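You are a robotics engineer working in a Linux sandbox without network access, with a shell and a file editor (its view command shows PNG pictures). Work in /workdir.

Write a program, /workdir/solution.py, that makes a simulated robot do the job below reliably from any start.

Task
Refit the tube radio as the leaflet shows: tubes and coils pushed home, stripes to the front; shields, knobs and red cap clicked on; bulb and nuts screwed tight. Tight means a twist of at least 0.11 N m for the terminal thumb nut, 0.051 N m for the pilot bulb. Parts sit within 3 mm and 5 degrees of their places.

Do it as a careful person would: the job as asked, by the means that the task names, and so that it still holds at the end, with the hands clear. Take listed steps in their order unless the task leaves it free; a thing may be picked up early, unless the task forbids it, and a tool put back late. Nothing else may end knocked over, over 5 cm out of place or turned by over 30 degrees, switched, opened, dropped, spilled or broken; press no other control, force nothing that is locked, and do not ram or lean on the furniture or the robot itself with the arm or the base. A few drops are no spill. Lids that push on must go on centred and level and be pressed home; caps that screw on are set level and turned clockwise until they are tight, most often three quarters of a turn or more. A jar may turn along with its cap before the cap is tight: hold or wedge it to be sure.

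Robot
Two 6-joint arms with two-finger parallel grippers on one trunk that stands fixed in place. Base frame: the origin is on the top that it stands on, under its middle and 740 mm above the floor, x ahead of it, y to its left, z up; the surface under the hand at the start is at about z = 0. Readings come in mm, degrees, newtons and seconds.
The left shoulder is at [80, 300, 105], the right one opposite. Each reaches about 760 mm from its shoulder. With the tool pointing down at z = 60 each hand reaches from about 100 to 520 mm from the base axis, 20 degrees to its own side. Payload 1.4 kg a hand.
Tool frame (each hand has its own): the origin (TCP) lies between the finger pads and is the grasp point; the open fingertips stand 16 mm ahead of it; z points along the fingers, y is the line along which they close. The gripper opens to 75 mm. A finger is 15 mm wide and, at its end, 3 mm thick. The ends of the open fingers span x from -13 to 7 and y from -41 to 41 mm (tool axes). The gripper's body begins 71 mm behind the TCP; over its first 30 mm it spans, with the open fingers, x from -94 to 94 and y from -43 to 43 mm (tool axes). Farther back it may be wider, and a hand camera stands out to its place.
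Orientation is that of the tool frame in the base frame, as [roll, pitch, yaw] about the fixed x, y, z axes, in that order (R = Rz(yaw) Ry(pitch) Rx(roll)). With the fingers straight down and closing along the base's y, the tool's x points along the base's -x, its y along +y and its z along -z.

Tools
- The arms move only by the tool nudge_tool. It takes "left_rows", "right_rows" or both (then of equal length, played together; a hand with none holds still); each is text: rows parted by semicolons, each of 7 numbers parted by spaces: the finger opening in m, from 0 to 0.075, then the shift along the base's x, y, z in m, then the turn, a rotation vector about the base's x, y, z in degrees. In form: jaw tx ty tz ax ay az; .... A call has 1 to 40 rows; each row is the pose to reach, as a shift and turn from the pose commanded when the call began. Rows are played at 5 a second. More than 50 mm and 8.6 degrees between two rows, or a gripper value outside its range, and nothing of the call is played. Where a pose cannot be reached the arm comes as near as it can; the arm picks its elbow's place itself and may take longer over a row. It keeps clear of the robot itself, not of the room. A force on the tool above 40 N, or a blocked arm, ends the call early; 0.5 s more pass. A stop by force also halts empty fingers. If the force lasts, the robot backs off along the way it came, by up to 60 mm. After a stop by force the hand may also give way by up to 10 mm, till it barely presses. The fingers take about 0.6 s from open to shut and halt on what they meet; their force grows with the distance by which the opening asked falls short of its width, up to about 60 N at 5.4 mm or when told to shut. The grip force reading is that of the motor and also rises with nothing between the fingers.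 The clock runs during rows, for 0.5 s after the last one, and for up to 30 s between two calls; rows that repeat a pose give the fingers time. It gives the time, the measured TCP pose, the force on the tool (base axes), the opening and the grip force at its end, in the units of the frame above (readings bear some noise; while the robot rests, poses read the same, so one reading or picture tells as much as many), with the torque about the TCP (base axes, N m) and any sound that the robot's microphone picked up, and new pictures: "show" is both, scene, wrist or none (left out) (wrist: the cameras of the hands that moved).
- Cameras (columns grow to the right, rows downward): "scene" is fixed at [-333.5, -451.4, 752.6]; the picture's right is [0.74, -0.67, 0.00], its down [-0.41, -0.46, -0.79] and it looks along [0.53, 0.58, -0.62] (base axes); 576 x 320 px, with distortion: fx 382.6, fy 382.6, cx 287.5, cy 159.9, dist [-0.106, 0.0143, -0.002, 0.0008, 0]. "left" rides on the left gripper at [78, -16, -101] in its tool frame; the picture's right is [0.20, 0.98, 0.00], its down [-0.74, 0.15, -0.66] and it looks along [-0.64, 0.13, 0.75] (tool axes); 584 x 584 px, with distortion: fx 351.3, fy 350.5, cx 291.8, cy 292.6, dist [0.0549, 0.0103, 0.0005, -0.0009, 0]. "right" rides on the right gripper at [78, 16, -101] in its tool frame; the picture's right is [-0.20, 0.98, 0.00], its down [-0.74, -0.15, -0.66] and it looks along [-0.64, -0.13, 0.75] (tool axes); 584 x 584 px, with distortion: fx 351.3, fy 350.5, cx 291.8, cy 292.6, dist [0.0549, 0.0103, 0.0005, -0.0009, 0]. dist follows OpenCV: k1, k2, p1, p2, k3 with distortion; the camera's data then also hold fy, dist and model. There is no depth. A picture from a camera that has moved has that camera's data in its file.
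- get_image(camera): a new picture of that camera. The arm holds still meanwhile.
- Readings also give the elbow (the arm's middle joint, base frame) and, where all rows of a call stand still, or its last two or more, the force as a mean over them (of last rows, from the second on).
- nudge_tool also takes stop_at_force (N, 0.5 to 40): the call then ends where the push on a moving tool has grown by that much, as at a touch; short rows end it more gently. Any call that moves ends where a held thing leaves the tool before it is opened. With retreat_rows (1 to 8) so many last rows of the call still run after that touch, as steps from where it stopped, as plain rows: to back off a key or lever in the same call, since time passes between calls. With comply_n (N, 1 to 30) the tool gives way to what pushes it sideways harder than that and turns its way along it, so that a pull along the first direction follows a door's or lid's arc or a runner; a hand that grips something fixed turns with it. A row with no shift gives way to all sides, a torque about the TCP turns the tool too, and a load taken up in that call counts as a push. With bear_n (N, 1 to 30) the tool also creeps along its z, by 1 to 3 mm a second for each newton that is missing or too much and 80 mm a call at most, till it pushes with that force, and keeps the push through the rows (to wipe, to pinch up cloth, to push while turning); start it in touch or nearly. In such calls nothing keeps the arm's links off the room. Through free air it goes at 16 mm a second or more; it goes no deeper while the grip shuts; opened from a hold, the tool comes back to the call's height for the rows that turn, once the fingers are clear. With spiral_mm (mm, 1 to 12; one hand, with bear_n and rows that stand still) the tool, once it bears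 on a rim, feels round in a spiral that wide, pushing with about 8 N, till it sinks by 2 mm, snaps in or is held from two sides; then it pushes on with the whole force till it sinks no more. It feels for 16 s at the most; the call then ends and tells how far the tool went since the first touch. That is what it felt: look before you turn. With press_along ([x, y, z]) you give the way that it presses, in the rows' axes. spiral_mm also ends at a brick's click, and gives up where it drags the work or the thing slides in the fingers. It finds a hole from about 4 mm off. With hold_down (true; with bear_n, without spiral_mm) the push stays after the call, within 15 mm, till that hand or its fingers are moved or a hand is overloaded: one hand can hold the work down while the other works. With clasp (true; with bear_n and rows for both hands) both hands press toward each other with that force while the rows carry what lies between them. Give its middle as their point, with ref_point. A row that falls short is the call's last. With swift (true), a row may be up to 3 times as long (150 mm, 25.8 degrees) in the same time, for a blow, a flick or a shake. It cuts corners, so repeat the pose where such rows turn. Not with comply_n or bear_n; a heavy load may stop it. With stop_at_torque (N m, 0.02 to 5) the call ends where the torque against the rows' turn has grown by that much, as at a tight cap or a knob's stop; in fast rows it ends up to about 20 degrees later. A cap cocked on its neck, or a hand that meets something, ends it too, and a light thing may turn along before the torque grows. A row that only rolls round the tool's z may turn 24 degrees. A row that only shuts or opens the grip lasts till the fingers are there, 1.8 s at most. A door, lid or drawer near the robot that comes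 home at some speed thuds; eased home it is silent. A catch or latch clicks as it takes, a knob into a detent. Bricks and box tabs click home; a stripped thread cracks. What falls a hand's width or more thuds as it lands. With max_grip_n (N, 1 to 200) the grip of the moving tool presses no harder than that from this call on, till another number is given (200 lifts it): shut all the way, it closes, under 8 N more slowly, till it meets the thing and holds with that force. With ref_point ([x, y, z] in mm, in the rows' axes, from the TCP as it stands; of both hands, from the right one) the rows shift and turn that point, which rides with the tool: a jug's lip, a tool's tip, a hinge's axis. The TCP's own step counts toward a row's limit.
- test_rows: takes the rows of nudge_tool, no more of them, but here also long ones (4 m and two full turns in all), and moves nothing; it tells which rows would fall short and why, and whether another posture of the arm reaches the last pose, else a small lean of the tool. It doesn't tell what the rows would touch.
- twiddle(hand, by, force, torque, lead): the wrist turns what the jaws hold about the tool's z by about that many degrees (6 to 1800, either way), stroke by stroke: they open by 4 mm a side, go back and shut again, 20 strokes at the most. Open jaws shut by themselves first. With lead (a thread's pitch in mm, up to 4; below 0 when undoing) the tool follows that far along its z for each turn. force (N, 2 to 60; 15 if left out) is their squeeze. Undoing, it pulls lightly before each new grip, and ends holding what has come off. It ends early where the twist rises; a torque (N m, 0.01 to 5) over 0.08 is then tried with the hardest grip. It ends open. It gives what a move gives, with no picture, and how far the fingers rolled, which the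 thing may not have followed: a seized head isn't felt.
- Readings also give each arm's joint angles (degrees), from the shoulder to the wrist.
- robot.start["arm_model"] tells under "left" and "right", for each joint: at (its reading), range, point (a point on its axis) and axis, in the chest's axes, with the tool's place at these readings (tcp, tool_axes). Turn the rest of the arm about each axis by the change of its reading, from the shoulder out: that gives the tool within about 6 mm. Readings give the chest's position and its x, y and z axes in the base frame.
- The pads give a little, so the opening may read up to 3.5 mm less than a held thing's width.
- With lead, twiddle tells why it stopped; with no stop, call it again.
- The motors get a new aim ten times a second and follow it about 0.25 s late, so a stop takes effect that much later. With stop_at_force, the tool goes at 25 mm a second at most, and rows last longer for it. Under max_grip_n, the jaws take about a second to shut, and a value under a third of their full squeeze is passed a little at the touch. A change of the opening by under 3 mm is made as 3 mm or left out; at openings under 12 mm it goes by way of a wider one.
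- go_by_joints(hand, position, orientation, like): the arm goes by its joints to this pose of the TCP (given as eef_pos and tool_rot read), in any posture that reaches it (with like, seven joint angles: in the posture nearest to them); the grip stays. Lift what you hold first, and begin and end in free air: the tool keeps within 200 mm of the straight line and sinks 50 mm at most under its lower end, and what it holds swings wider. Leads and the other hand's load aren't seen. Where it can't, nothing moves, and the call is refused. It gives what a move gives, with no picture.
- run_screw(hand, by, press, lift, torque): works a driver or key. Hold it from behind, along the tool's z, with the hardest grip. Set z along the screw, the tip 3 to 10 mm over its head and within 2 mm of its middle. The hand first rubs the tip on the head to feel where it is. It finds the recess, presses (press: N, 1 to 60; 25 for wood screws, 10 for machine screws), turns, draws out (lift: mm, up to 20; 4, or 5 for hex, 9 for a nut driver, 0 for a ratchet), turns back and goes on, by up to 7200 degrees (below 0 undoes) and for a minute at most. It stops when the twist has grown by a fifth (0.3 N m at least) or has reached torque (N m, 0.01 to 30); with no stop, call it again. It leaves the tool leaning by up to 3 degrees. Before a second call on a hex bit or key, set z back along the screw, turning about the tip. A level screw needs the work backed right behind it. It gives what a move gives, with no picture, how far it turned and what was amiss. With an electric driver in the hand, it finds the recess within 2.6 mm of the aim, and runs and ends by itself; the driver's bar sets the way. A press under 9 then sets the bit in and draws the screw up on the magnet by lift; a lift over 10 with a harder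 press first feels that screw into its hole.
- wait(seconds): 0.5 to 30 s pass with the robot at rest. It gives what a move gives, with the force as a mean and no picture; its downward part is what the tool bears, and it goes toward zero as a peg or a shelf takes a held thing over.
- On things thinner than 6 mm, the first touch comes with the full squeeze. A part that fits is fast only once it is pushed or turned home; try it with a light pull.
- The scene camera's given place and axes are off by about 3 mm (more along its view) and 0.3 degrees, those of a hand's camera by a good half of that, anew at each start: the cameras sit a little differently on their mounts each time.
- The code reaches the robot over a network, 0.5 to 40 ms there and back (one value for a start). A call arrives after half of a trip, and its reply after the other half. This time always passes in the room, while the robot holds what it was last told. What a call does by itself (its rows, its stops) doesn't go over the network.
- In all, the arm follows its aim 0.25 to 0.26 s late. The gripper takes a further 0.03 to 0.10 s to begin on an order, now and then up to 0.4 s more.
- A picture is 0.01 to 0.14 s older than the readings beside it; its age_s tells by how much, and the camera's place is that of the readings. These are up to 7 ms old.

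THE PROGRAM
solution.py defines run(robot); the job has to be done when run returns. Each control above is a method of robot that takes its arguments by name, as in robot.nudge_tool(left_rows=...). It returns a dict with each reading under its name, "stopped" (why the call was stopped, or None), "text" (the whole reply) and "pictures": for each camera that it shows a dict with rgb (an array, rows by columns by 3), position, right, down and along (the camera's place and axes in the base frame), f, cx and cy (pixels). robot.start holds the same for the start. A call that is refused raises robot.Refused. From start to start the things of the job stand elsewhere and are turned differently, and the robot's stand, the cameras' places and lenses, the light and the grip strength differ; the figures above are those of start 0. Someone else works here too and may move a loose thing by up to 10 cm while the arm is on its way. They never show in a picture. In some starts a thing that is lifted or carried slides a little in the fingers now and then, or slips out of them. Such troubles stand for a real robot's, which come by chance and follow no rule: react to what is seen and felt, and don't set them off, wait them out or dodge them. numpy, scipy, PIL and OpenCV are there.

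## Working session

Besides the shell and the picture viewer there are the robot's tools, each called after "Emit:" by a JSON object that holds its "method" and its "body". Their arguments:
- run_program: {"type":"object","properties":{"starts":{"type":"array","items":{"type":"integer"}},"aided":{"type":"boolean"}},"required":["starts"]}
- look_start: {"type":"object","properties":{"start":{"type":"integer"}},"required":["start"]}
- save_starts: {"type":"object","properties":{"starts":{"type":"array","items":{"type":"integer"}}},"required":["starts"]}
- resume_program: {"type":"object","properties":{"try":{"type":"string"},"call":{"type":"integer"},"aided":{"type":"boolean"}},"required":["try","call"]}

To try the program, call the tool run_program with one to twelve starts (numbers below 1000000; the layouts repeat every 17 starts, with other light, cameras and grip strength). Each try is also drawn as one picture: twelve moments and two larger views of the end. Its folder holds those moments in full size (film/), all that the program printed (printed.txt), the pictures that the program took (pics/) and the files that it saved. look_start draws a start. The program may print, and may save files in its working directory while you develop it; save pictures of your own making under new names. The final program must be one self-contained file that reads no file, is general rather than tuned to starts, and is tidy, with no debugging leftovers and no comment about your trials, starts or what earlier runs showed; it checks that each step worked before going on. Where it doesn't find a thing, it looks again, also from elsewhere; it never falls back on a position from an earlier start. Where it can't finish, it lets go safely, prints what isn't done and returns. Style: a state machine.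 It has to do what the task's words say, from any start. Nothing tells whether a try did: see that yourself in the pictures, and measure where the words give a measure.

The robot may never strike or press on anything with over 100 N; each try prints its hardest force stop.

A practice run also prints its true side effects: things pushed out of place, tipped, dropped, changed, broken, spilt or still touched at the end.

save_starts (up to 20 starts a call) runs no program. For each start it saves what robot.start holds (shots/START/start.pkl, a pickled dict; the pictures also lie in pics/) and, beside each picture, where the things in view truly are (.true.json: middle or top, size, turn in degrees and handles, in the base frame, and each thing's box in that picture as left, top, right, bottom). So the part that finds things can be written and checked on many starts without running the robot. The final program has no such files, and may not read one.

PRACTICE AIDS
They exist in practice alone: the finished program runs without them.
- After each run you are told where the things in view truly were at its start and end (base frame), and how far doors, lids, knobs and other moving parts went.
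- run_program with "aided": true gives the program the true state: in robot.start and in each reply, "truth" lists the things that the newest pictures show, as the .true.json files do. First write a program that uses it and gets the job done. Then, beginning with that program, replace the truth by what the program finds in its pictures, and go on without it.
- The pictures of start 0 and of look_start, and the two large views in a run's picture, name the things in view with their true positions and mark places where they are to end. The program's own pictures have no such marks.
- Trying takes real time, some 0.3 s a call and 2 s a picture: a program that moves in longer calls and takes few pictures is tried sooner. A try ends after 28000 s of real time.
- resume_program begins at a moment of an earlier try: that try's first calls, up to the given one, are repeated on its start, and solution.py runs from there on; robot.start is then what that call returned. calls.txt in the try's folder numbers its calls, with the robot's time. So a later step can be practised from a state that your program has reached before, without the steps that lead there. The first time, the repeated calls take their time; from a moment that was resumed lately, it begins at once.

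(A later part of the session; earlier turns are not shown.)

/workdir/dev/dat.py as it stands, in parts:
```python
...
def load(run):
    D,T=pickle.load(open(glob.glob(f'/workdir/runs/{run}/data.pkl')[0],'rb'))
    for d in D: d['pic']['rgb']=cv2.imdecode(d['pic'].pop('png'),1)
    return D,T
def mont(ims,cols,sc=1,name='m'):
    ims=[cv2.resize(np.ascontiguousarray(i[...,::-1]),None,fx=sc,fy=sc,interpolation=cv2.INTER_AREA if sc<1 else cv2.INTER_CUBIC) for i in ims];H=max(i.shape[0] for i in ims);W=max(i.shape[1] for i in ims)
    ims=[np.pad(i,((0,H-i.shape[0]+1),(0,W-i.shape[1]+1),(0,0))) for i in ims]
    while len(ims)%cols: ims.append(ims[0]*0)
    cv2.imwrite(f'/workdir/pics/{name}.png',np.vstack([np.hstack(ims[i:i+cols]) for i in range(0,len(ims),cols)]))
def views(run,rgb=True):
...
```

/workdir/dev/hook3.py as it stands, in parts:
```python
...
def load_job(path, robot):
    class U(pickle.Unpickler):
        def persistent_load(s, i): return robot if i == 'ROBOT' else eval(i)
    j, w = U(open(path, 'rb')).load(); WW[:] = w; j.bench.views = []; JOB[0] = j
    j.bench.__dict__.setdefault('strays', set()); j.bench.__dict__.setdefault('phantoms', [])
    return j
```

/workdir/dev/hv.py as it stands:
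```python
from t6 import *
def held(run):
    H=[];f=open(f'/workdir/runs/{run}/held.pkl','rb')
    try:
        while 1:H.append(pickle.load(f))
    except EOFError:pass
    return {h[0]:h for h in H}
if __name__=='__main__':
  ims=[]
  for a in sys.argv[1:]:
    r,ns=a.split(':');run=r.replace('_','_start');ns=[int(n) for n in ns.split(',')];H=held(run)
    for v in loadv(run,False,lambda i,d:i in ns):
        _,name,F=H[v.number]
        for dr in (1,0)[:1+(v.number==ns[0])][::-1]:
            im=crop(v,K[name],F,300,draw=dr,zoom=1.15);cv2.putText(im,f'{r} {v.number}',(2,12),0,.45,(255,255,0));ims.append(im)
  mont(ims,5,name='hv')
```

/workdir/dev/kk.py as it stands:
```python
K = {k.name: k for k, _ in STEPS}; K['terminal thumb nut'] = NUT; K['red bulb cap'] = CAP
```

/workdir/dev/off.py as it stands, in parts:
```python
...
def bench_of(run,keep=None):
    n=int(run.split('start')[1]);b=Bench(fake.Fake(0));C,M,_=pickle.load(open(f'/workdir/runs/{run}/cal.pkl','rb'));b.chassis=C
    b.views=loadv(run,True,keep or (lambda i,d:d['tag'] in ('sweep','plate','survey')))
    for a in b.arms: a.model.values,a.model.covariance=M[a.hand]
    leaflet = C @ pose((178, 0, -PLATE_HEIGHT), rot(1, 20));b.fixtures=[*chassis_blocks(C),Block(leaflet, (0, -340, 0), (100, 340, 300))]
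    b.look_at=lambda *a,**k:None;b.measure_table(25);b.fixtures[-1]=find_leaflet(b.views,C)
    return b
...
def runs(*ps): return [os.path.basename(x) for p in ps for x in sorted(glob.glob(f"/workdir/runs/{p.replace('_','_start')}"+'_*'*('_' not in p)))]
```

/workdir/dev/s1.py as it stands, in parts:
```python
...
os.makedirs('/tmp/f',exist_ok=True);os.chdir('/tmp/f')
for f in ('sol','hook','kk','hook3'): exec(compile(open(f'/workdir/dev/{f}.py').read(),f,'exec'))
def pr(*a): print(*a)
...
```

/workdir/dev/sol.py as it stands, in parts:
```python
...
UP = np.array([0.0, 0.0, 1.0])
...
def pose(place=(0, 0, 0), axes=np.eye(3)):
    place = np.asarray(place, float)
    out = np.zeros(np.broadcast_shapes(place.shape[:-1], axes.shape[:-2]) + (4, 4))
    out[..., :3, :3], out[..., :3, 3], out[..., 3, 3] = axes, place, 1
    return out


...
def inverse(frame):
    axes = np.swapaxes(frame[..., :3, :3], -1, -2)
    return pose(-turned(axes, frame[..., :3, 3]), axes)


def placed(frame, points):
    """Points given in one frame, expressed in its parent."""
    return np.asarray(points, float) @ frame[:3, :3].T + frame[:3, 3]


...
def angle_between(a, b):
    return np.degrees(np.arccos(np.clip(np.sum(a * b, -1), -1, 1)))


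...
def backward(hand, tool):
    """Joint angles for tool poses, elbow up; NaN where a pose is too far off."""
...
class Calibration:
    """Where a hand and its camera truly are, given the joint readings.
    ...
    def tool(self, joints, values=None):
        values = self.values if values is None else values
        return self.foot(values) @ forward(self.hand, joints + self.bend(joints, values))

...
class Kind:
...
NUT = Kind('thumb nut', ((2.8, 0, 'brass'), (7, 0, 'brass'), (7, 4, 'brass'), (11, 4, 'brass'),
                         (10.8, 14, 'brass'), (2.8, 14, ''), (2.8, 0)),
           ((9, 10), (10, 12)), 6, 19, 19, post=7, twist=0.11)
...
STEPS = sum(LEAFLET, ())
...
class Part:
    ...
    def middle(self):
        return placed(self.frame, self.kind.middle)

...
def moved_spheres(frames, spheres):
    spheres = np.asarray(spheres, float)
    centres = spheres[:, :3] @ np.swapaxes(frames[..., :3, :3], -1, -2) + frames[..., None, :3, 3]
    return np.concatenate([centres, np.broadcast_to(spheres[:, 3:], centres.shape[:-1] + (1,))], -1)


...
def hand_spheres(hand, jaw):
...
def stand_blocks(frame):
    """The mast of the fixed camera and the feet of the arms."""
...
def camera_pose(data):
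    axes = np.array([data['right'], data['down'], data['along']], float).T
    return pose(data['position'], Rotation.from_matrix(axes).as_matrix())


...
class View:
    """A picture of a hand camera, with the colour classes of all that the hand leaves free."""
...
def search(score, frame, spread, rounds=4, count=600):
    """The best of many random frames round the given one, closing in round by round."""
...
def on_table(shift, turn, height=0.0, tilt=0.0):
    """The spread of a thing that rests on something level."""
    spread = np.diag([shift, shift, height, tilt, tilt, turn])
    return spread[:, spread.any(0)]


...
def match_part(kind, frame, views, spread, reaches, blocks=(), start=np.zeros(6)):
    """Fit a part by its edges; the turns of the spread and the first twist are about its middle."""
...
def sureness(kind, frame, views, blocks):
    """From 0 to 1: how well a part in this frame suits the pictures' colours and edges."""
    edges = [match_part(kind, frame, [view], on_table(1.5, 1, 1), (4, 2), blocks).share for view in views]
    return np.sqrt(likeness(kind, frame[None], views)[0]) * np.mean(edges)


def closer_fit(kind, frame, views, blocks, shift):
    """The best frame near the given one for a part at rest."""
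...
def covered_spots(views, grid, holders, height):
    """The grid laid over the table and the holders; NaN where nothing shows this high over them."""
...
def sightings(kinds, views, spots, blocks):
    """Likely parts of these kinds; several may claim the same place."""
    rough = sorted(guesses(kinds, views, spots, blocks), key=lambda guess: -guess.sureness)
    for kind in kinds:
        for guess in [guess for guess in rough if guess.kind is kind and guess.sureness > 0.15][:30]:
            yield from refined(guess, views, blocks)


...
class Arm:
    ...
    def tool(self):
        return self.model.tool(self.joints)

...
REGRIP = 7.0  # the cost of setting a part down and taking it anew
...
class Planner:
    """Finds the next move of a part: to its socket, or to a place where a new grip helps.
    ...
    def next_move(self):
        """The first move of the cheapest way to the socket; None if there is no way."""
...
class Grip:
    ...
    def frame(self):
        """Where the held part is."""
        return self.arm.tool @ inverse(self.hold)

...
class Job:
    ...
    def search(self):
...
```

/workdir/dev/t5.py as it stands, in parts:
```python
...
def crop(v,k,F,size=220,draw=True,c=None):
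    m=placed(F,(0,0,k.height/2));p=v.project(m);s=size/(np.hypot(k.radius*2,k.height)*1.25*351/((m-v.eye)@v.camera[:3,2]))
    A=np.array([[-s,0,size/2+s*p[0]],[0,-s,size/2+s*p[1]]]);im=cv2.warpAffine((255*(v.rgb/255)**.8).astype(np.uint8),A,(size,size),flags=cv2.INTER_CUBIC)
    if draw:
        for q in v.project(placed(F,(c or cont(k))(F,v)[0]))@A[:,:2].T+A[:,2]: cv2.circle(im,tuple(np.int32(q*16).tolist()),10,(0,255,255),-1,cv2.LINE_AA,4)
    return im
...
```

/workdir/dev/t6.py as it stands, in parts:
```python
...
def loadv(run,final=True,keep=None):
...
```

Emit:
{"method": "run_program", "body": {"starts": [147], "aided": true}}

```text
start 147: the program ran to its end; ended at 2107 s after 2508 calls; force stops 0; side effects: none; picture: runs/039_start147/film.png
truly, at the start (base frame, mm): terminal thumb nut middle [133.0, -47.0, 7.0], turned 123.0 degrees; pilot bulb middle [299.0, -654.0, 8.0], turned -120.0 degrees; red bulb cap middle [140.0, -606.0, 14.0], turned -83.0 degrees; large knob middle [415.0, -769.0, 10.0], turned -86.0 degrees; small knob middle [160.0, -764.0, 10.0], turned 129.0 degrees; red coil middle [379.0, -532.0, 41.0], turned -86.0 degrees; yellow coil middle [383.0, -592.0, 41.0], turned -86.0 degrees; blue coil middle [375.0, -472.0, 41.0], turned -86.0 degrees; slim tube middle [374.0, 135.0, 50.0], turned -115.0 degrees; slim tube middle [344.0, 72.0, 50.0], turned -115.0 degrees; tube shield middle [484.0, -675.0, 20.0], turned -110.0 degrees; tube shield middle [157.0, -512.0, 20.0], turned -103.0 degrees; power tube middle [452.0, 137.0, 62.0], turned -115.0 degrees; power tube middle [393.0, 10.0, 62.0], turned -115.0 degrees; rectifier tube middle [422.0, 74.0, 63.0], turned -115.0 degrees; pen middle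 [616.0, 345.0, 75.0], turned 29.0 degrees
truly, at the end (base frame, mm): terminal thumb nut middle [257.0, -88.0, 63.0], turned 162.0 degrees; terminal thumb nut middle [257.0, -138.0, 63.0], turned -104.0 degrees; red bulb cap middle [257.0, -388.0, 70.0], turned -119.0 degrees; small knob middle [257.0, -198.0, 63.0], turned -167.0 degrees; large knob middle [257.0, -264.0, 63.0], turned 46.0 degrees; small knob middle [257.0, -328.0, 63.0], turned -41.0 degrees; red coil middle [323.0, -100.0, 71.0], turned -91.0 degrees; yellow coil middle [323.0, -240.0, 71.0], turned -91.0 degrees; blue coil middle [323.0, -380.0, 71.0], turned -90.0 degrees; tube shield middle [323.0, -310.0, 91.0], turned -178.0 degrees; tube shield middle [323.0, -170.0, 91.0], turned -150.0 degrees; power tube middle [392.0, -111.0, 92.0], turned -90.0 degrees; power tube middle [391.0, -185.0, 92.0], turned -90.0 degrees; rectifier tube middle [392.0, -265.0, 93.0], turned -90.0 degrees; coil holder middle [381.0, -557.0, 10.0], turned -86.0 degrees; radio chassis middle [325.0, -240.0, 53.0], turned -90.0 degrees
Looking from elsewhere, as there is no free way for the arm.
The radio is refitted.
```

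```bash
cd /workdir/dev; cat fake.py off.py fl.py fl2.py; head -50 exlib.py; grep -lE "\^" ../runs/0[23]*/log.txt | head -20; grep -hE "^MOVE (small|large) knob" ../runs/0[23]*/log.txt | awk '$9>50||$9<-50' | head -20;  grep -hE "^MOVE thumb nut" ../runs/0[23]*/log.txt | awk '$9>30||$9<-30' | head
```

```text
import pickle,sys,runpy,time,os,numpy as np
from scipy.spatial.transform import Rotation as Ro
sys.path.insert(0,'/workdir/dev');import lay
class Fake:
    class Refused(Exception): pass
    def __init__(s,n):
        s.start=pickle.load(open(f'/workdir/shots/{n}/start.pkl','rb'));s.start['truth']=lay.things(n);s.r=dict(s.start);s.r['stopped']=None
    def nudge_tool(s,**k):
        r=s.r=dict(s.r)
        for h in ('left','right'):
            if h+'_rows' in k:
                a=np.array([[float(v) for v in x.split()] for x in k[h+'_rows'].split(';')]);m=3 if k.get('swift') else 1
                b=np.r_[a[:1]*0,a];R=Ro.from_rotvec(b[:,4:],degrees=True)
                assert len(a)<=40 and np.linalg.norm(np.diff(b[:,1:4],axis=0),axis=1).max()<.05*m and np.degrees((R[1:]*R[:-1].inv()).magnitude().max())<8.6*m
                r[h+'_eef_pos']=np.array(r[h+'_eef_pos'])+a[-1,1:4]*1000;r[h+'_tool_rot']=(R[-1]*Ro.from_euler('xyz',r[h+'_tool_rot'],degrees=True)).as_euler('xyz',degrees=True);r[h+'_width']=a[-1,0]*1000;r['clock']+=.5+.2*len(a)
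        return r
if __name__=='__main__':
    os.makedirs('/tmp/f',exist_ok=True);os.chdir('/tmp/f');t=time.time();runpy.run_path('/workdir/solution.py')['run'](Fake(int(sys.argv[1])));print('cpu',time.time()-t)
from t6 import *
import fake,sol
def bench_of(run,keep=None):
    n=int(run.split('start')[1]);b=Bench(fake.Fake(0));C,M,_=pickle.load(open(f'/workdir/runs/{run}/cal.pkl','rb'));b.chassis=C
    b.views=loadv(run,True,keep or (lambda i,d:d['tag'] in ('sweep','plate','survey')))
    for a in b.arms: a.model.values,a.model.covariance=M[a.hand]
    leaflet = C @ pose((178, 0, -PLATE_HEIGHT), rot(1, 20));b.fixtures=[*chassis_blocks(C),Block(leaflet, (0, -340, 0), (100, 340, 300))]
    b.look_at=lambda *a,**k:None;b.measure_table(25);b.fixtures[-1]=find_leaflet(b.views,C)
    return b
def names(b,T,W):
    def err(p): return min([(length(placed(F,p.kind.middle)-p.middle)+angle_between(F[:3,2],p.frame[:3,2])/3) for x in T if K.get(x['name']) is p.kind for F in tframes(x,W)])
    return ' '.join(''.join(w[:2] for w in p.kind.name.split())+f'{p.sureness*100:.0f}'+(f'!{err(p):.0f}{p.middle.round()}'.replace(' ','') if err(p)>9 else '') for p in b.parts if err(p)>9 or p.sureness<.5)
def box(im,b,col,Y0,st=3.5):
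    P=placed(b.frame,np.array([[1,1,-1],[1,-1,-1],[-1,-1,-1],[-1,1,-1]])*b.half);cv2.polylines(im,[np.int32(np.c_[(Y0-P[:,1])/st,(800-P[:,0])/st]*16)],True,col,1,cv2.LINE_AA,4)
if __name__=='__main__':
    ims=[]
    for run in [(RUNS+['021_start22'])[int(i)] if i.isdigit() else i for i in sys.argv[2:]]:
        C,T,W=world(run);b=bench_of(run);t=time.time();b.explore();print(run,round(time.time()-t),(b.stand-W)[:2,3],b.fixtures[-1].half[1],[k.name for k in b.missing()],names(b,T,W),flush=True)
        Y0=C[1,3]+740;m=mosaic(b.views,3.5,(-80,800),(Y0-1480,Y0))
        for x in b.blocks(None,*b.parts): box(m,x,(255,0,255) if x in b.clutter else (255,255,0),Y0)
        for p in b.parts: cv2.circle(m,(int((Y0-p.middle[1])/3.5),int((800-p.middle[0])/3.5)),7,(0,255,255),1)
        ims.append(m)
    mont(ims,3,name=sys.argv[1])
import re,glob
def first_n(run):
    L=open(f'/workdir/runs/{run}/log.txt').read();return int(re.findall(r"\((\d+), '",L[:L.index('stock')])[-1])
def runs(*ps): return [os.path.basename(x) for p in ps for x in sorted(glob.glob(f"/workdir/runs/{p.replace('_','_start')}"+'_*'*('_' not in p)))]
from off import *
from hv import held
for run in runs(*sys.argv[1:]):
    H=held(run);L=open(f'/workdir/runs/{run}/log.txt').read()
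    ns=[int(n) for n in re.findall(r'PICK.*\n(?:  refused.*\n)*  refit (\d+)',L)];ns=[n for n in ns if H[n][1]=='tube shield']
    out=[]
    for v in loadv(run,False,lambda i,d:i in ns):
        p=Part(SHIELD,H[v.number][2],0);r=list(refined(p,[v],[]))
        out.append(f"{v.number}{'L' if p.lying else 'U'} {sureness(SHIELD,p.frame,[v],[]):.2f} "+'/'.join(f'{q.sureness:.2f}' for q in r))
    print(run,' | '.join(out),flush=True)
from off import *
from hv import held
for run in runs(*sys.argv[1:]):
    H=held(run);L=open(f'/workdir/runs/{run}/log.txt').read();out=[]
    for blk in re.findall(r' INSPECT.*\n((?:  .*\n)*)',L):
        m=re.search(r'insp (\d+) \S+ (\S+)',blk)
        if not m or H[int(m[1])][1]!='tube shield' or m[2]=='None': continue
        ns=[int(n) for n in re.findall(r"\((\d+), '",blk)];V=loadv(run,False,lambda i,d:i in ns)
        p=Part(SHIELD,H[int(m[1])][2],0);r=list(refined(p,V,[]))
        out.append(f"{ns[-1]}{'L' if p.lying else 'U'}{len(ns)} {m[2][1:-1]} "+'/'.join(f'{q.sureness:.2f}' for q in r))
    print(run[:3],run[9:],' | '.join(out).replace('0.','.'),flush=True)
import os, time, pickle, sys
np.set_printoptions(precision=1, suppress=True, linewidth=170)
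class Ex:
    def __init__(s, robot):
        s.robot = robot; s.log = []; s.f = open('log.txt', 'w'); s.jaw = {h: 75 for h in SY}; s.r = robot.start
        s.cmd = {h: s.pose(h) for h in SY}
    def pr(s, *a): print(*a, file=s.f, flush=True)
    def pose(s, h): return np.array(s.r[h+'_eef_pos']), Rotation.from_euler('xyz', s.r[h+'_tool_rot'], degrees=True).as_matrix()
    def rows(s, h, poses, **kw):
        for k in range(0, len(poses), 40):
            p0, R0 = s.cmd[h]
            rows = [' '.join('%.5f' % v for v in [s.jaw[h]/1000, *(p-p0)/1000, *Rotation.from_matrix(R @ R0.T).as_rotvec(degrees=True)]) for p, R in poses[k:k+40]]
            s.r = s.robot.nudge_tool(**{h+'_rows': ';'.join(rows)}, **kw); s.cmd[h] = poses[k:k+40][-1]
    def go(s, h, a):
        a0 = ik(h, *s.cmd[h]); n = 1
        while True:
            P = [fk(h, a0+(a-a0)*t) for t in np.linspace(0, 1, n+1)]
            if all(np.linalg.norm(x[0]-y[0]) < 45 and Rotation.from_matrix(x[1] @ y[1].T).magnitude() < .14 for x, y in zip(P, P[1:])): break
            n += 1
        s.rows(h, P[1:]+P[-1:])
    def to(s, h, p, R): s.go(h, ik(h, np.array(p, float), R))
    def lin(s, h, d, n=1, **kw):
        p, R = s.cmd[h]; s.rows(h, [(p+np.array(d)*(i+1)/n, R) for i in range(n)], **kw)
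    def rep(s, h, tag):
        p, R = s.pose(h); c = s.cmd[h]
        s.pr(tag, s.r['clock'], 'p', p, 'e', p-c[0], Rotation.from_matrix(R @ c[1].T).as_rotvec(degrees=True), 'F', s.r[h+'_ft_force'], s.r[h+'_ft_torque'], s.r['stopped'] or '')
    def pic(s, h): s.log.append((h, ik(h, *s.cmd[h]), s.r, s.robot.get_image(camera=h)))
    def save(s): pickle.dump(s.log, open('log.pkl', 'wb'))
../runs/024_start55/log.txt
MOVE large knob 1207 cost 59.4 right pitch -90 [351. -427.8 18.4] -> [249.4 -616.6 19.5] False wider -7 cpu 1.3
MOVE thumb nut 255 cost 8.3 left pitch 48 [513.6 691.7 7.] -> [140. 620. 0.] False wider 0 cpu 0.4
MOVE thumb nut 332 cost 15.1 left pitch -90 [453.8 224.6 10.9] -> [73. 620. 11.1] False wider 0 cpu 1.7
MOVE thumb nut 376 cost 8.3 left pitch 60 [75.9 619.5 10.9] -> [242. 288. 56.] True wider 0 cpu 1.4
MOVE thumb nut 810 cost 13.8 left pitch 60 [363.8 389. 10.9] -> [242. 238. 56.] True wider 0 cpu 1.2
MOVE thumb nut 537 cost 9.7 left pitch 48 [502.5 702.3 7.] -> [140. 620. 0.] False wider 0 cpu 0.4
MOVE thumb nut 547 cost 7.7 left pitch 42 [580. 478. 7.] -> [480. 520. 0.] False wider 0 cpu 0.4
MOVE thumb nut 273 cost 13.1 left pitch 48 [502.5 702.5 7.] -> [120. 620. 0.] False wider 0 cpu 0.5
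```

```bash
cd /workdir/dev; cat > up1.py <<'E'
import os,sys
os.makedirs('/tmp/w_start0',exist_ok=True);os.chdir('/tmp/w_start0')
exec(''.join(open(f'/workdir/dev/{f}.py').read()+'\n' for f in ('sol','hook','kk','hook3')))
Planner.objection=lambda s,e:0
def chain_of(j,kind,frame,n=6):
    b=j.bench;step=[s for s in STEPS if s[0] is kind][0];j.step=step
    p=Part(kind,frame,1);out=[]
    for _ in range(n):
        m=Planner(b,p,j.home,[],REGRIP).next_move()
        if m is None: out.append('NONE');break
        h=m.hold;t0,t1=p.frame@h,m.goal@h
        def low(t): s=moved_spheres(t,hand_spheres(m.arm.hand,round(m.opening)));z=s[:,2]-s[:,3];return f'{z.min():.1f}'+('t' if np.argmin(z)<8 else 'b')
        gp=placed(inverse(h),kind.middle)
        out.append(f"{m.arm.hand[0]} c{m.cost:.0f} p{np.degrees(np.arctan2(-h[2,0],-h[2,2])):.0f} mid{gp[0]:.0f},{gp[2]:.0f} w{m.opening-kind.opening:.0f} tool {angle_between(t0[:3,2],-UP):.0f}>{angle_between(t1[:3,2],-UP):.0f} low {low(t0)}>{low(t1)} to {angle_between(m.goal[:3,2],UP):.0f}"+'S'*int(m.to_socket))
        if m.to_socket: break
        p.frame=m.goal
    return out
if __name__=='__main__':
    j=load_job('/workdir/runs/039_start147/st/1.pkl',None)
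    for kind in [K[k.replace('_',' ')] for k in sys.argv[1:]]:
      for r in (2,1):
        for xy in ((160,-130),(230,80),(-10,-110),(280,-500)):
            print(kind.name,r,xy,' | '.join(chain_of(j,kind,pose((*xy,0))@kind.rests[r])),flush=True)
E
export OMP_NUM_THREADS=1 OPENBLAS_NUM_THREADS=1; time python up1.py thumb_nut small_knob large_knob
```

```text
thumb nut 2 (160, -130) NONE
thumb nut 2 (230, 80) NONE
thumb nut 2 (-10, -110) NONE
thumb nut 2 (280, -500) NONE
thumb nut 1 (160, -130) l c15 p110 mid2,9 w0 tool 19>19 low 3.7t>3.7t to 91 | l c8 p54 mid2,14 w0 tool 37>54 low 3.4b>50.8b to 0S
thumb nut 1 (230, 80) l c15 p110 mid2,9 w0 tool 19>19 low 3.7t>3.7t to 91 | l c8 p54 mid2,14 w0 tool 37>54 low 3.4b>50.8b to 0S
thumb nut 1 (-10, -110) r c12 p-48 mid-2,14 w0 tool 44>48 low 0.7t>38.5b to 0S
thumb nut 1 (280, -500) r c15 p110 mid2,9 w0 tool 19>19 low 3.7t>3.7t to 91 | l c8 p-42 mid-2,14 w0 tool 49>42 low 3.6t>49.4b to 0S
small knob 2 (160, -130) l c23 p-130 mid-1,8 w-4 tool 50>34 low -1.1t>2.7t to 96 | l c8 p60 mid3,13 w0 tool 36>60 low 4.1t>36.1b to 0S
small knob 2 (230, 80) l c23 p-130 mid-1,8 w-4 tool 50>34 low -1.1t>2.7t to 96 | l c8 p60 mid3,13 w0 tool 36>60 low 4.1t>36.1b to 0S
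small knob 2 (-10, -110) r c38 p-130 mid-1,8 w-4 tool 50>34 low -1.1t>2.7t to 96 | l c15 p-110 mid-2,8 w0 tool 14>14 low 4.2t>4.2t to 96 | l c8 p60 mid3,13 w0 tool 36>60 low 4.1t>36.1b to 0S
small knob 2 (280, -500) r c34 p-130 mid-1,8 w-4 tool 50>34 low -1.1t>2.7t to 96 | l c15 p-110 mid-2,8 w0 tool 14>14 low 4.2t>4.2t to 96 | l c8 p60 mid3,13 w0 tool 36>60 low 4.1t>36.1b to 0S
small knob 1 (160, -130) l c15 p110 mid2,8 w0 tool 14>14 low 4.5t>4.5t to 96 | l c8 p60 mid3,13 w0 tool 36>60 low 4.1t>36.1b to 0S
small knob 1 (230, 80) l c15 p110 mid2,8 w0 tool 14>14 low 4.5t>4.5t to 96 | l c8 p60 mid3,13 w0 tool 36>60 low 4.1t>36.1b to 0S
small knob 1 (-10, -110) r c15 p60 mid3,13 w0 tool 36>60 low 4.1t>36.1b to 0S
small knob 1 (280, -500) r c16 p130 mid1,8 w0 tool 34>34 low 3.3t>3.3t to 96 | l c8 p60 mid3,13 w0 tool 36>60 low 4.1t>36.1b to 0S
large knob 2 (160, -130) l c23 p-130 mid-1,8 w-4 tool 50>34 low -1.1t>8.7t to 96 | l c8 p60 mid3,13 w0 tool 36>60 low 10.0t>36.1b to 0S
large knob 2 (230, 80) l c23 p-130 mid-1,8 w-4 tool 50>34 low -1.1t>8.7t to 96 | l c8 p60 mid3,13 w0 tool 36>60 low 10.0t>36.1b to 0S
large knob 2 (-10, -110) r c42 p150 mid1,7 w-4 tool 30>55 low -1.2t>4.5b to 96 | l c8 p60 mid3,13 w0 tool 36>60 low 10.0t>36.1b to 0S
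large knob 2 (280, -500) r c24 p150 mid1,7 w-4 tool 30>55 low -1.2t>4.5b to 96 | l c8 p60 mid3,13 w0 tool 36>60 low 10.0t>36.1b to 0S
large knob 1 (160, -130) l c15 p110 mid2,8 w0 tool 14>14 low 10.4t>10.4t to 96 | l c8 p60 mid3,13 w0 tool 36>60 low 10.0t>36.1b to 0S
large knob 1 (230, 80) l c15 p110 mid2,8 w0 tool 14>14 low 10.4t>10.4t to 96 | l c8 p60 mid3,13 w0 tool 36>60 low 10.0t>36.1b to 0S
large knob 1 (-10, -110) r c21 p-48 mid-3,14 w0 tool 49>48 low 5.5t>38.9b to 0S
large knob 1 (280, -500) r c15 p130 mid1,8 w0 tool 34>34 low 9.3t>9.3t to 96 | l c8 p60 mid3,13 w0 tool 36>60 low 10.0t>36.1b to 0S
real	0m46.972s
user	0m46.288s
sys	0m0.628s
```

```bash
cd /workdir/runs; for f in 0[23]*/log.txt; do grep -B12 -A1 "STOP.*held thing left" $f | grep -E "^MOVE|STOP|TROUBLE" | cut -c1-95 | sed "s|^|${f%%/*} |" | grep -E "TROUBLE.*held|TROUBLE.*stopped in" ; done; ls -d 0[23]*/log.txt | wc -l; grep -l "left the tool" 03[478]*/printed.txt; cat 038_start147/pics/698_right.json | head -c 1500; cd ../dev; cat t6.py | head -40; cat dat.py
```

```text
024_start52 TROUBLE set_down yellow coil Trouble('stopped in row 3 (right hand): the held thing left the to
026_start55 TROUBLE pick thumb nut Trouble('stopped in row 3 (left hand): the held thing left the tool; the
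026_start55 TROUBLE insert thumb nut Trouble('stopped in row 13 (left hand): the held thing left the tool; 
028_start69 TROUBLE pick power tube Trouble('stopped in row 6 (left hand): the held thing left the tool; th
028_start87 TROUBLE pick thumb nut Trouble('stopped in row 3 (left hand): the held thing left the tool; the
036_start134 TROUBLE insert thumb nut Trouble('stopped in row 10 (left hand): the held thing left the tool; 
036_start140 TROUBLE insert tube shield Trouble('stopped in row 5 (right hand): the held thing left the tool
58
037_start150/printed.txt
038_start147/printed.txt
{"position": [136.6, -149.9, 28.7], "right": [-0.2814, -0.952, 0.12], "down": [0.0139, 0.1211, 0.9926], "along": [-0.9594, 0.281, -0.0208], "f": 351.3, "cx": 291.8, "cy": 292.6, "fy": 350.5, "dist": [0.0549, 0.0103, 0.0005, -0.0009, 0], "model": "radial", "age_s": 0.045}from sol import *
from dat import *
import os,time,sys
np.set_printoptions(precision=1,suppress=True,linewidth=190)
def loadv(run,final=True,keep=None):
    D=views(run,False);M={}
    V=[]
    for i,d in enumerate(D):
        if keep and not keep(i,d): continue
        h=d['hand'];last=[x for x in D if x['hand']==h][-1];m=Calibration(h,d['mount']);m.values=(last if final else d)['values']
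        d['pic']['rgb']=cv2.imdecode(d['pic'].pop('png'),1)
        v=View(d['pic'],m,d['joints'],d['width'],last['gains']);v.tag=d['tag'];v.truth=d['truth'];v.gains=last['gains'];v.number=i;v.clock=d['clock'];V.append(v)
    return V
def mosaic(V,step=2.5,x=(-250,800),y=(-1100,1100),z=0):
    X,Y=np.mgrid[x[1]:x[0]:-step,y[1]:y[0]:-step];P=np.dstack([X,Y,X*0+z]);out=np.zeros(X.shape+(3,),np.uint8);best=np.full(X.shape,1e9)
    for v in V:
        p=v.project(P);d=length(P-v.eye)/v.eye[2];ok=(v.classes_at(p)>0)&(d<best)
        out[ok]=np.clip(cv2.remap(v.rgb,np.float32(p),None,1)*v.gains,0,255)[ok];best[ok]=d[ok]
    return out
LAY=pickle.load(open('/workdir/dev/LAY.pkl','rb'))
def world(run):
    C=pickle.load(open(f'/workdir/runs/{run}/cal.pkl','rb'))[0];T=LAY[int(run.split('start')[1])%17];c=[t['centre'] for t in T if t['name']=='radio chassis'][0]
    return C,T,C@inverse(pose((c[0]+2,c[1],50)))
def poly(im,v,P,col=(0,255,255),closed=True): cv2.polylines(im,[np.int32(v.project(P)*16)],closed,col,1,cv2.LINE_AA,4)
K={k.name:k for k,_ in STEPS};K['terminal thumb nut']=NUT;K['red bulb cap']=CAP
RUNS=['014_start18','014_start19','014_start22','014_start25','015_start40','015_start44','015_start46','015_start47','015_start48','015_start49','015_start50']
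def tframes(t,W):
    k=K[t['name']];c=np.array(t['centre'])
    if t['tilt']<45: return [W@pose((c[0],c[1],t['foot_top_z'][0]+k.pins),rot(2,t['yaw']+90))]
    return [W@pose((c[0],c[1],0),rot(2,t['yaw']+a))@k.rests[1] for a in ((90,270) if k.pins else (180,))]
def eye(F,v): return placed(inverse(F),v.eye)
def cont(k): return lambda F,v:k.contour(eye(F,v))
def seeing(V,k,F,far=420,blocks=()):
    P=placed(F,np.concatenate([ring(k.radius,z,np.arange(0,360,60)) for z in (2,k.height)]))
    return sorted([v for v in V if (v.classes_at(v.project(P))>0).all() and length(v.eye-F[:3,3])<far and in_sight(P,v.eye,blocks).all()],key=lambda v:length(v.eye-F[:3,3]))
def crop(v,k,F,size=220,draw=True,c=None,zoom=1.25):
    m=placed(F,k.middle);p=v.project(m);s=size/(np.hypot(k.radius*2,k.height)*zoom*351/((m-v.eye)@v.camera[:3,2]))
    A=np.array([[-s,0,size/2+s*p[0]],[0,-s,size/2+s*p[1]]]);im=cv2.warpAffine((255*(v.rgb*v.gains/255).clip(0,1)**.8).astype(np.uint8),A,(size,size),flags=cv2.INTER_CUBIC)
    if draw:
        for q in v.project(placed(F,(c or cont(k))(F,v)[0]))@A[:,:2].T+A[:,2]: cv2.circle(im,tuple(np.int32(q*16).tolist()),10,(0,255,255),-1,cv2.LINE_AA,4)
import pickle,glob,cv2,numpy as np
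def load(run):
    D,T=pickle.load(open(glob.glob(f'/workdir/runs/{run}/data.pkl')[0],'rb'))
    for d in D: d['pic']['rgb']=cv2.imdecode(d['pic'].pop('png'),1)
    return D,T
def mont(ims,cols,sc=1,name='m'):
    ims=[cv2.resize(np.ascontiguousarray(i[...,::-1]),None,fx=sc,fy=sc,interpolation=cv2.INTER_AREA if sc<1 else cv2.INTER_CUBIC) for i in ims];H=max(i.shape[0] for i in ims);W=max(i.shape[1] for i in ims)
    ims=[np.pad(i,((0,H-i.shape[0]+1),(0,W-i.shape[1]+1),(0,0))) for i in ims]
    while len(ims)%cols: ims.append(ims[0]*0)
    cv2.imwrite(f'/workdir/pics/{name}.png',np.vstack([np.hstack(ims[i:i+cols]) for i in range(0,len(ims),cols)]))
def views(run,rgb=True):
    D=[]
    for f in sorted(glob.glob(f'/workdir/runs/{run}/views*.pkl')):
        f=open(f,'rb')
        try:
            while 1: D.append(pickle.load(f))
        except (EOFError,pickle.UnpicklingError): pass
    if rgb:
        for d in D: d['pic']['rgb']=cv2.imdecode(d['pic'].pop('png'),1)
    return D
```

```bash
cd /workdir/dev; cat > up2.py <<'E'
from off import *
import json
def from_pics(run,ref,names):
    D=views(ref,False);V=[]
    for n in names:
        f=glob.glob(f'/workdir/runs/{run}/pics/{n}_*.png')[0];h=f.split('_')[-1][:-4];d=json.load(open(f[:-3]+'json'));d['rgb']=cv2.imread(f)[...,::-1].copy()
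        last=[x for x in D if x['hand']==h][-1];m=Calibration(h,last['mount']);m.values=last['values']
        v=View(d,m,backward(h,camera_pose(d)@inverse(last['mount'])),75 if h=='left' else 34,last['gains']);v.gains=last['gains'];v.number=n;V.append(v)
    return V
if __name__=='__main__':
    ims=[]
    for ns in ((661,670),(675,680),(715,720),(728,),(616,625)):
        V=from_pics('038_start147','039_start147',ns)
        grid=np.dstack(np.mgrid[-60:170:4,-160:-20:4,:1]);b=bench_of('039_start147',lambda i,d:i<50)
        bl=stand_blocks(pose())
        S=sorted(sightings([NUT],V,covered_spots(V,grid,[],7),bl),key=lambda p:-p.sureness)
        print(ns,[(p.middle.round().tolist(),round(p.frame[2,2]),round(p.sureness,2)) for p in S[:4]])
        for r in (0,2):
            F=closer_fit(NUT,pose(S[0].middle*(1,1,0))@NUT.rests[r],V,bl,3)
            print('  ',r,placed(F,NUT.middle),round(sureness(NUT,F,V,bl),2),[round(sureness(NUT,F,[v],bl),2) for v in V])
            ims+=[crop(v,NUT,F) for v in V]
    mont(ims,8,.85,name='m')
E
export OMP_NUM_THREADS=1 OPENBLAS_NUM_THREADS=1; python up2.py 2>&1 | sed 's/np.float64//g'
```

```text
(661, 670) [([4.0, -128.0, 11.0], 0, (0.5)), ([1.0, -126.0, 7.0], 1, (0.49)), ([0.0, -128.0, 11.0], 0, (0.45))]
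   0 [   0.6 -126.2    7. ] 0.41 [(0.64), (0.13)]
   2 [  -1.8 -123.7    7. ] 0.52 [(0.75), (0.19)]
(675, 680) [([-4.0, -123.0, 7.0], 1, (0.66)), ([-3.0, -119.0, 11.0], 0, (0.44)), ([-1.0, -121.0, 11.0], 0, (0.42))]
   0 [  -3.8 -122.7    7. ] 0.7 [(0.93), (0.47)]
   2 [  -3.4 -122.8    7. ] 0.71 [(0.76), (0.63)]
(715, 720) [([-40.0, -121.0, 7.0], 1, (0.67)), ([-40.0, -121.0, 7.0], 1, (0.65)), ([-41.0, -119.0, 11.0], 0, (0.44)), ([-39.0, -119.0, 11.0], 0, (0.43))]
   0 [ -40.4 -120.5    7. ] 0.73 [(0.91), (0.54)]
   2 [ -40.6 -120.2    7. ] 0.65 [(0.64), (0.65)]
(728,) [([-40.0, -122.0, 7.0], 1, (0.49)), ([-39.0, -123.0, 11.0], 0, (0.36)), ([-40.0, -124.0, 11.0], 0, (0.34))]
   0 [ -39.  -121.6    7. ] 0.68 [(0.68)]
   2 [ -39.2 -120.4    7. ] 0.67 [(0.67)]
(616, 625) [([85.0, -163.0, 7.0], 1, (0.71)), ([83.0, -163.0, 11.0], 0, (0.41)), ([86.0, -163.0, 11.0], 0, (0.35))]
   0 [  85.1 -163.3    7. ] 0.77 [(0.76), (0.76)]
   2 [  86.5 -164.2    7. ] 0.4 [(0.53), (0.25)]
```

View /workdir/pics/m.png

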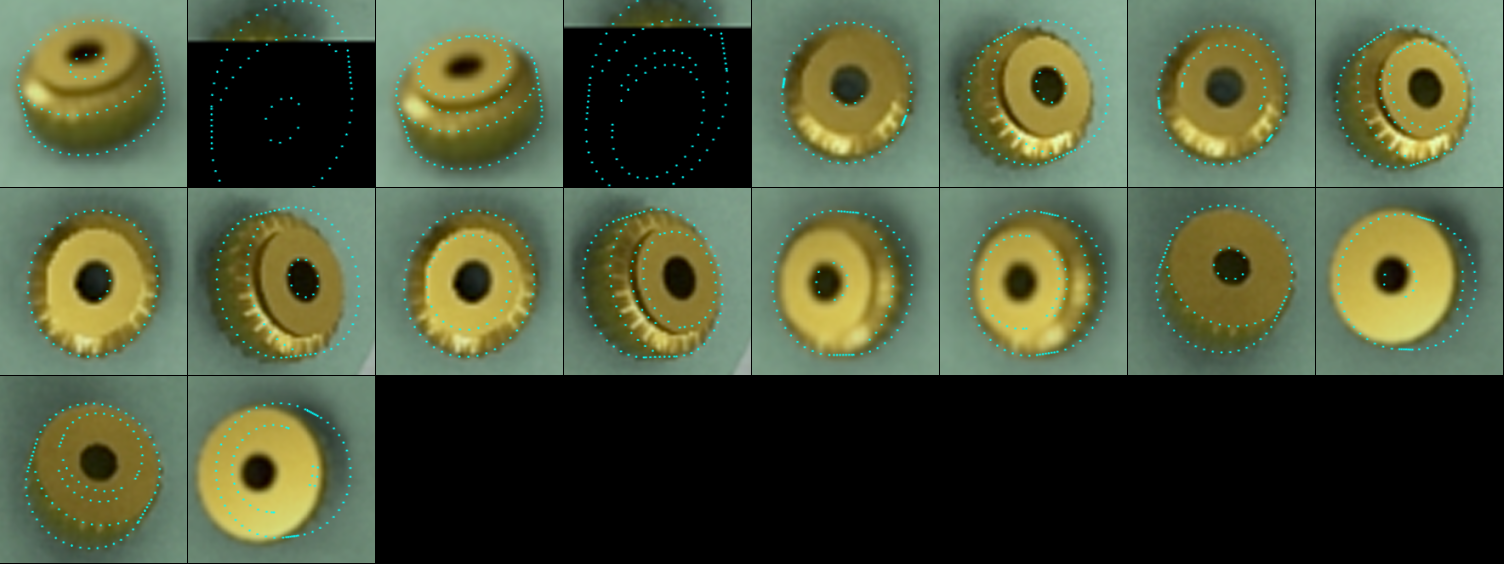

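```bash
cd /workdir/dev; cat > up3.py <<'E'
from up2 import *
def nut(rb,hb,hs,crease=-1.):
    return Kind('thumb nut', ((2.8, 7, ''), (2.8, 0, 'brass'), (rb, 0, 'brass'), (rb, hb, 'brass'), (10.9, hs, 'brass'),
                         (10.8, 14, 'brass'), (2.8, 14, ''), (2.8, 7)),((9, 10), (10, 12)), 6, 19, 19, post=7, twist=0.11,crease=crease)
if __name__=='__main__':
    ims=[];k=nut(*map(float,sys.argv[1:]))
    for n,xy in ((690,(-3,-122)),(698,(-3,-122)),(680,(-3,-122)),(720,(-40,-120)),(715,(-40,-120)),(661,(-3,-122))):
        V=from_pics('038_start147','039_start147',[n])
        F=closer_fit(k,pose((*xy,0))@k.rests[2],V,[],3)
        m=match_part(k,F,V,on_table(5,0,3,1),(6,4,3,2));F=m.frame;print(n,placed(F,k.middle),m.share,placed(inverse(V[0].model.tool(V[0].joints))@F,k.middle))
        ims+=[crop(v,k,F,400) for v in V]
    mont(ims,3,1,name='m')
E
export OMP_NUM_THREADS=1 OPENBLAS_NUM_THREADS=1; python up3.py 7.9 3 4.6 2>&1 | sed 's/np.float64//g'
```

```text
690 [  -2.1 -122.7    6.3] 0.7350060649368113 [26.8 -0.1 37.7]
698 [  -4.4 -122.     5.3] 0.6979305635534185 [-1.9 -1.4 20.5]
680 [  -3.3 -121.5    8.1] 0.9499048722003641 [-5.4 -1.9 93.5]
720 [ -40.1 -119.6    8. ] 0.9201213625742576 [ 13.5 -31.9 109.6]
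715 [ -40.5 -120.8    8. ] 0.9292831046470668 [ 12.1  20.5 144.5]
661 [  -1.7 -123.7    7.1] 0.9323851082798885 [-120.4  105.4  156.1]
```

View /workdir/pics/m.png

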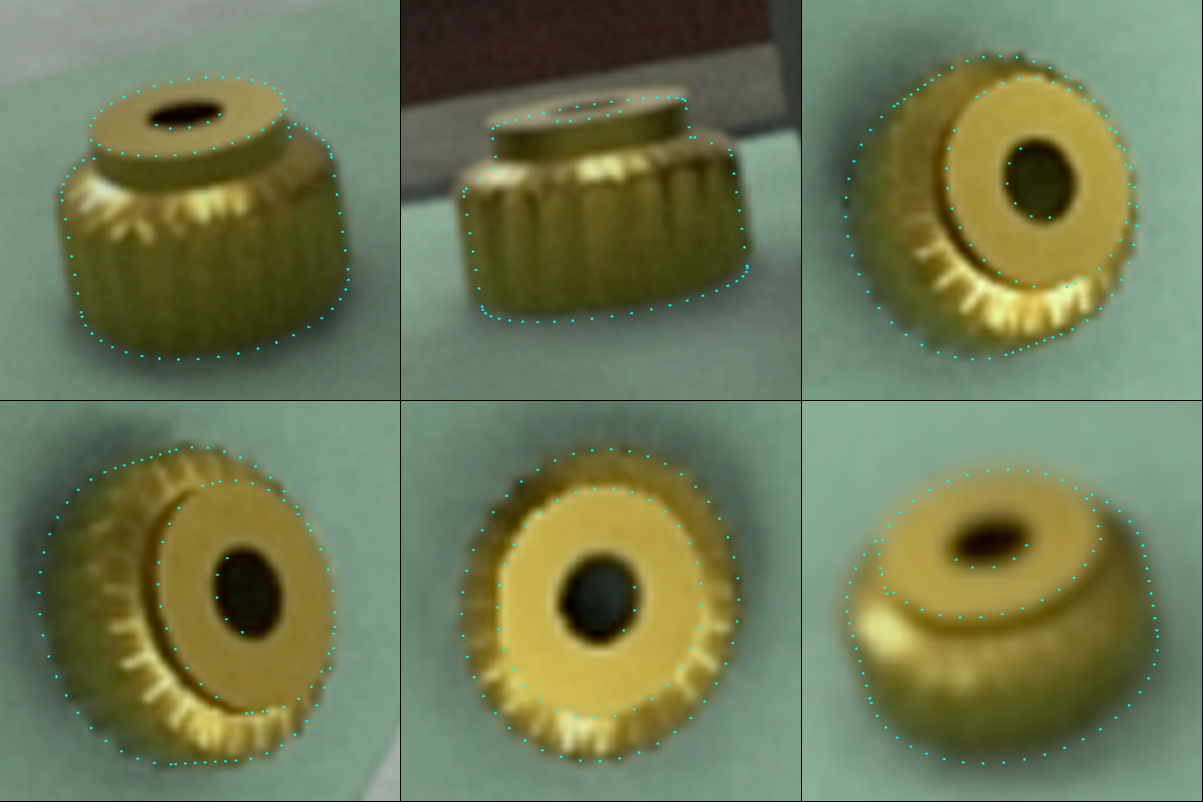

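```bash
cd /workdir/dev; cat > up4.py <<'E'
from up3 import *
from hv import held
KS=[NUT,nut(8,3,4.6),nut(8,3,4.6,3.)]
def both(k,m,V): return '/'.join(f'{sureness(k,closer_fit(k,pose(m*(1,1,0))@k.rests[r],V,[],3),V,[]):.2f}' for r in (0,2)).replace('0.','.')
for ns,xy in (((675,680),(-3,-122)),((715,720),(-40,-120)),((728,),(-40,-120)),((661,),(-3,-122)),((690,),(-3,-122))):
    V=from_pics('038_start147','039_start147',ns);print('INV',ns,[both(k,np.r_[xy,0],V) for k in KS])
for run in runs('026','028','033','036','039'):
    H=held(run);L=open(f'/workdir/runs/{run}/log.txt').read();out=[]
    for blk in re.findall(r' INSPECT.*\n((?:  .*\n)*)',L):
        m=re.search(r'insp (\d+) \S+ (\S+)',blk)
        if not m or H[int(m[1])][1]!='thumb nut' or m[2]=='None' or abs(H[int(m[1])][2][2,2])<.7: continue
        ns=[int(n) for n in re.findall(r"\((\d+), '",blk)];V=loadv(run,False,lambda i,d:i in ns)
        out.append(' '.join(both(k,H[int(m[1])][2][:3,3],V) for k in KS))
    print(run[:3],run[9:],' | '.join(out),flush=True)
E
export OMP_NUM_THREADS=1 OPENBLAS_NUM_THREADS=1; time python up4.py 2>&1 | sed 's/np.float64//g'
```

```text
INV (675, 680) ['.70/.71', '.67/.82', '.67/.80']
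INV (715, 720) ['.72/.64', '.72/.82', '.72/.82']
INV (728,) ['.67/.68', '.60/.74', '.60/.72']
INV (661,) ['.66/.74', '.63/.78', '.63/.78']
INV (690,) ['.34/.47', '.35/.65', '.35/.70']
026 55 .81/.62 .84/.61 .84/.58 | .80/.58 .87/.59 .87/.56 | .12/.11 .10/.10 .10/.09 | .85/.63 .83/.56 .83/.50 | .78/.64 .80/.59 .80/.54
026 60 .83/.65 .80/.64 .80/.61 | .69/.42 .73/.33 .73/.33
026 61 .76/.56 .78/.50 .78/.52 | .82/.42 .85/.49 .85/.46
026 62 .74/.52 .71/.47 .71/.45 | .89/.50 .88/.50 .88/.53
026 63 .78/.54 .81/.51 .81/.46 | .79/.56 .81/.49 .81/.47 | .72/.55 .79/.51 .79/.47
026 64 .89/.62 .88/.67 .88/.64 | .77/.50 .79/.57 .79/.54 | .87/.44 .87/.49 .87/.53
026 65 .75/.50 .76/.53 .76/.49 | .81/.47 .81/.44 .81/.41
026 66 .74/.50 .75/.48 .75/.46 | .83/.49 .82/.60 .82/.51 | .65/.51 .67/.49 .67/.46
026 67 .77/.58 .77/.61 .77/.56 | .84/.44 .83/.44 .83/.46 | .62/.50 .64/.45 .64/.41 | .78/.46 .76/.36 .76/.40
026 70 .89/.70 .90/.70 .90/.67 | .86/.47 .86/.60 .86/.55 | .83/.59 .86/.55 .86/.51
028 68 .73/.54 .74/.53 .74/.38 | .77/.51 .78/.52 .78/.48 | .75/.46 .76/.47 .76/.45
028 69 .60/.46 .61/.46 .61/.43 | .78/.46 .81/.50 .81/.49
028 71 .73/.55 .75/.57 .75/.53 | .72/.61 .73/.51 .73/.51
028 73 .89/.43 .86/.45 .86/.48 | .84/.56 .78/.55 .78/.52
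028 74 .80/.45 .78/.52 .78/.45 | .90/.64 .89/.68 .89/.52
028 75 .75/.59 .79/.54 .79/.45 | .75/.42 .79/.54 .79/.51
028 76 .84/.54 .84/.54 .84/.52 | .89/.43 .92/.48 .92/.51
028 82 .87/.42 .85/.51 .85/.51 | .66/.52 .70/.52 .70/.49
028 84 .86/.64 .88/.63 .88/.60 | .77/.63 .81/.58 .81/.54
028 87 .91/.46 .92/.50 .92/.53 | .80/.51 .80/.57 .80/.53
033 100 .74/.61 .76/.51 .76/.48 | .71/.50 .77/.46 .77/.48 | .77/.63 .80/.56 .80/.51
033 101 .80/.57 .79/.61 .79/.56 | .81/.41 .80/.41 .80/.43 | .74/.48 .79/.51 .79/.48
033 104 .89/.66 .87/.64 .87/.61 | .78/.49 .82/.54 .82/.53
033 86 .84/.64 .84/.62 .84/.60 | .80/.50 .82/.51 .82/.53
033 91 .84/.64 .84/.64 .84/.58 | .90/.68 .91/.69 .91/.54
033 92 .82/.59 .80/.59 .80/.55 | .73/.62 .78/.51 .78/.48
033 93 .83/.62 .84/.53 .84/.47 | .80/.62 .83/.52 .83/.50
033 95 .75/.51 .79/.52 .79/.49 | .58/.46 .59/.40 .59/.39
033 97 .75/.55 .81/.57 .81/.47 | .81/.61 .82/.53 .82/.50 | .86/.70 .88/.64 .88/.60
033 99 .89/.64 .86/.61 .86/.60 | .75/.53 .73/.54 .73/.51
036 119 .52/.40 .49/.41 .49/.40 | .34/.25 .34/.24 .34/.22 | .77/.58 .83/.52 .83/.49 | .77/.48 .80/.49 .80/.47
036 122 .75/.56 .74/.54 .74/.51 | .78/.55 .81/.53 .81/.51
036 123 .78/.56 .80/.60 .80/.55 | .53/.33 .53/.35 .53/.34
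036 124 .87/.49 .86/.55 .86/.57 | .77/.50 .76/.44 .76/.46
036 128 .86/.62 .86/.63 .86/.61 | .81/.48 .77/.44 .77/.45
036 130 .68/.49 .67/.53 .67/.51 | .66/.55 .71/.58 .71/.52
036 131 .86/.64 .84/.57 .84/.56 | .80/.48 .81/.51 .81/.50 | .72/.58 .74/.59 .74/.57
036 132 .82/.58 .80/.58 .80/.55 | .80/.49 .80/.54 .80/.49
036 134 .77/.53 .80/.50 .80/.48 | .87/.65 .86/.70 .86/.66 | .77/.58 .80/.53 .80/.49 | .69/.47 .68/.51 .68/.46 | .69/.47 .67/.49 .67/.47 | .77/.55 .77/.49 .77/.46 | .77/.51 .81/.45 .81/.44
036 140 .81/.66 .85/.63 .85/.58 | .87/.47 .87/.55 .87/.51 | .79/.62 .81/.52 .81/.52
039 147 .87/.63 .88/.64 .88/.60 | .79/.62 .78/.59 .78/.57
real	0m22.444s
user	0m17.659s
sys	0m3.357s
```

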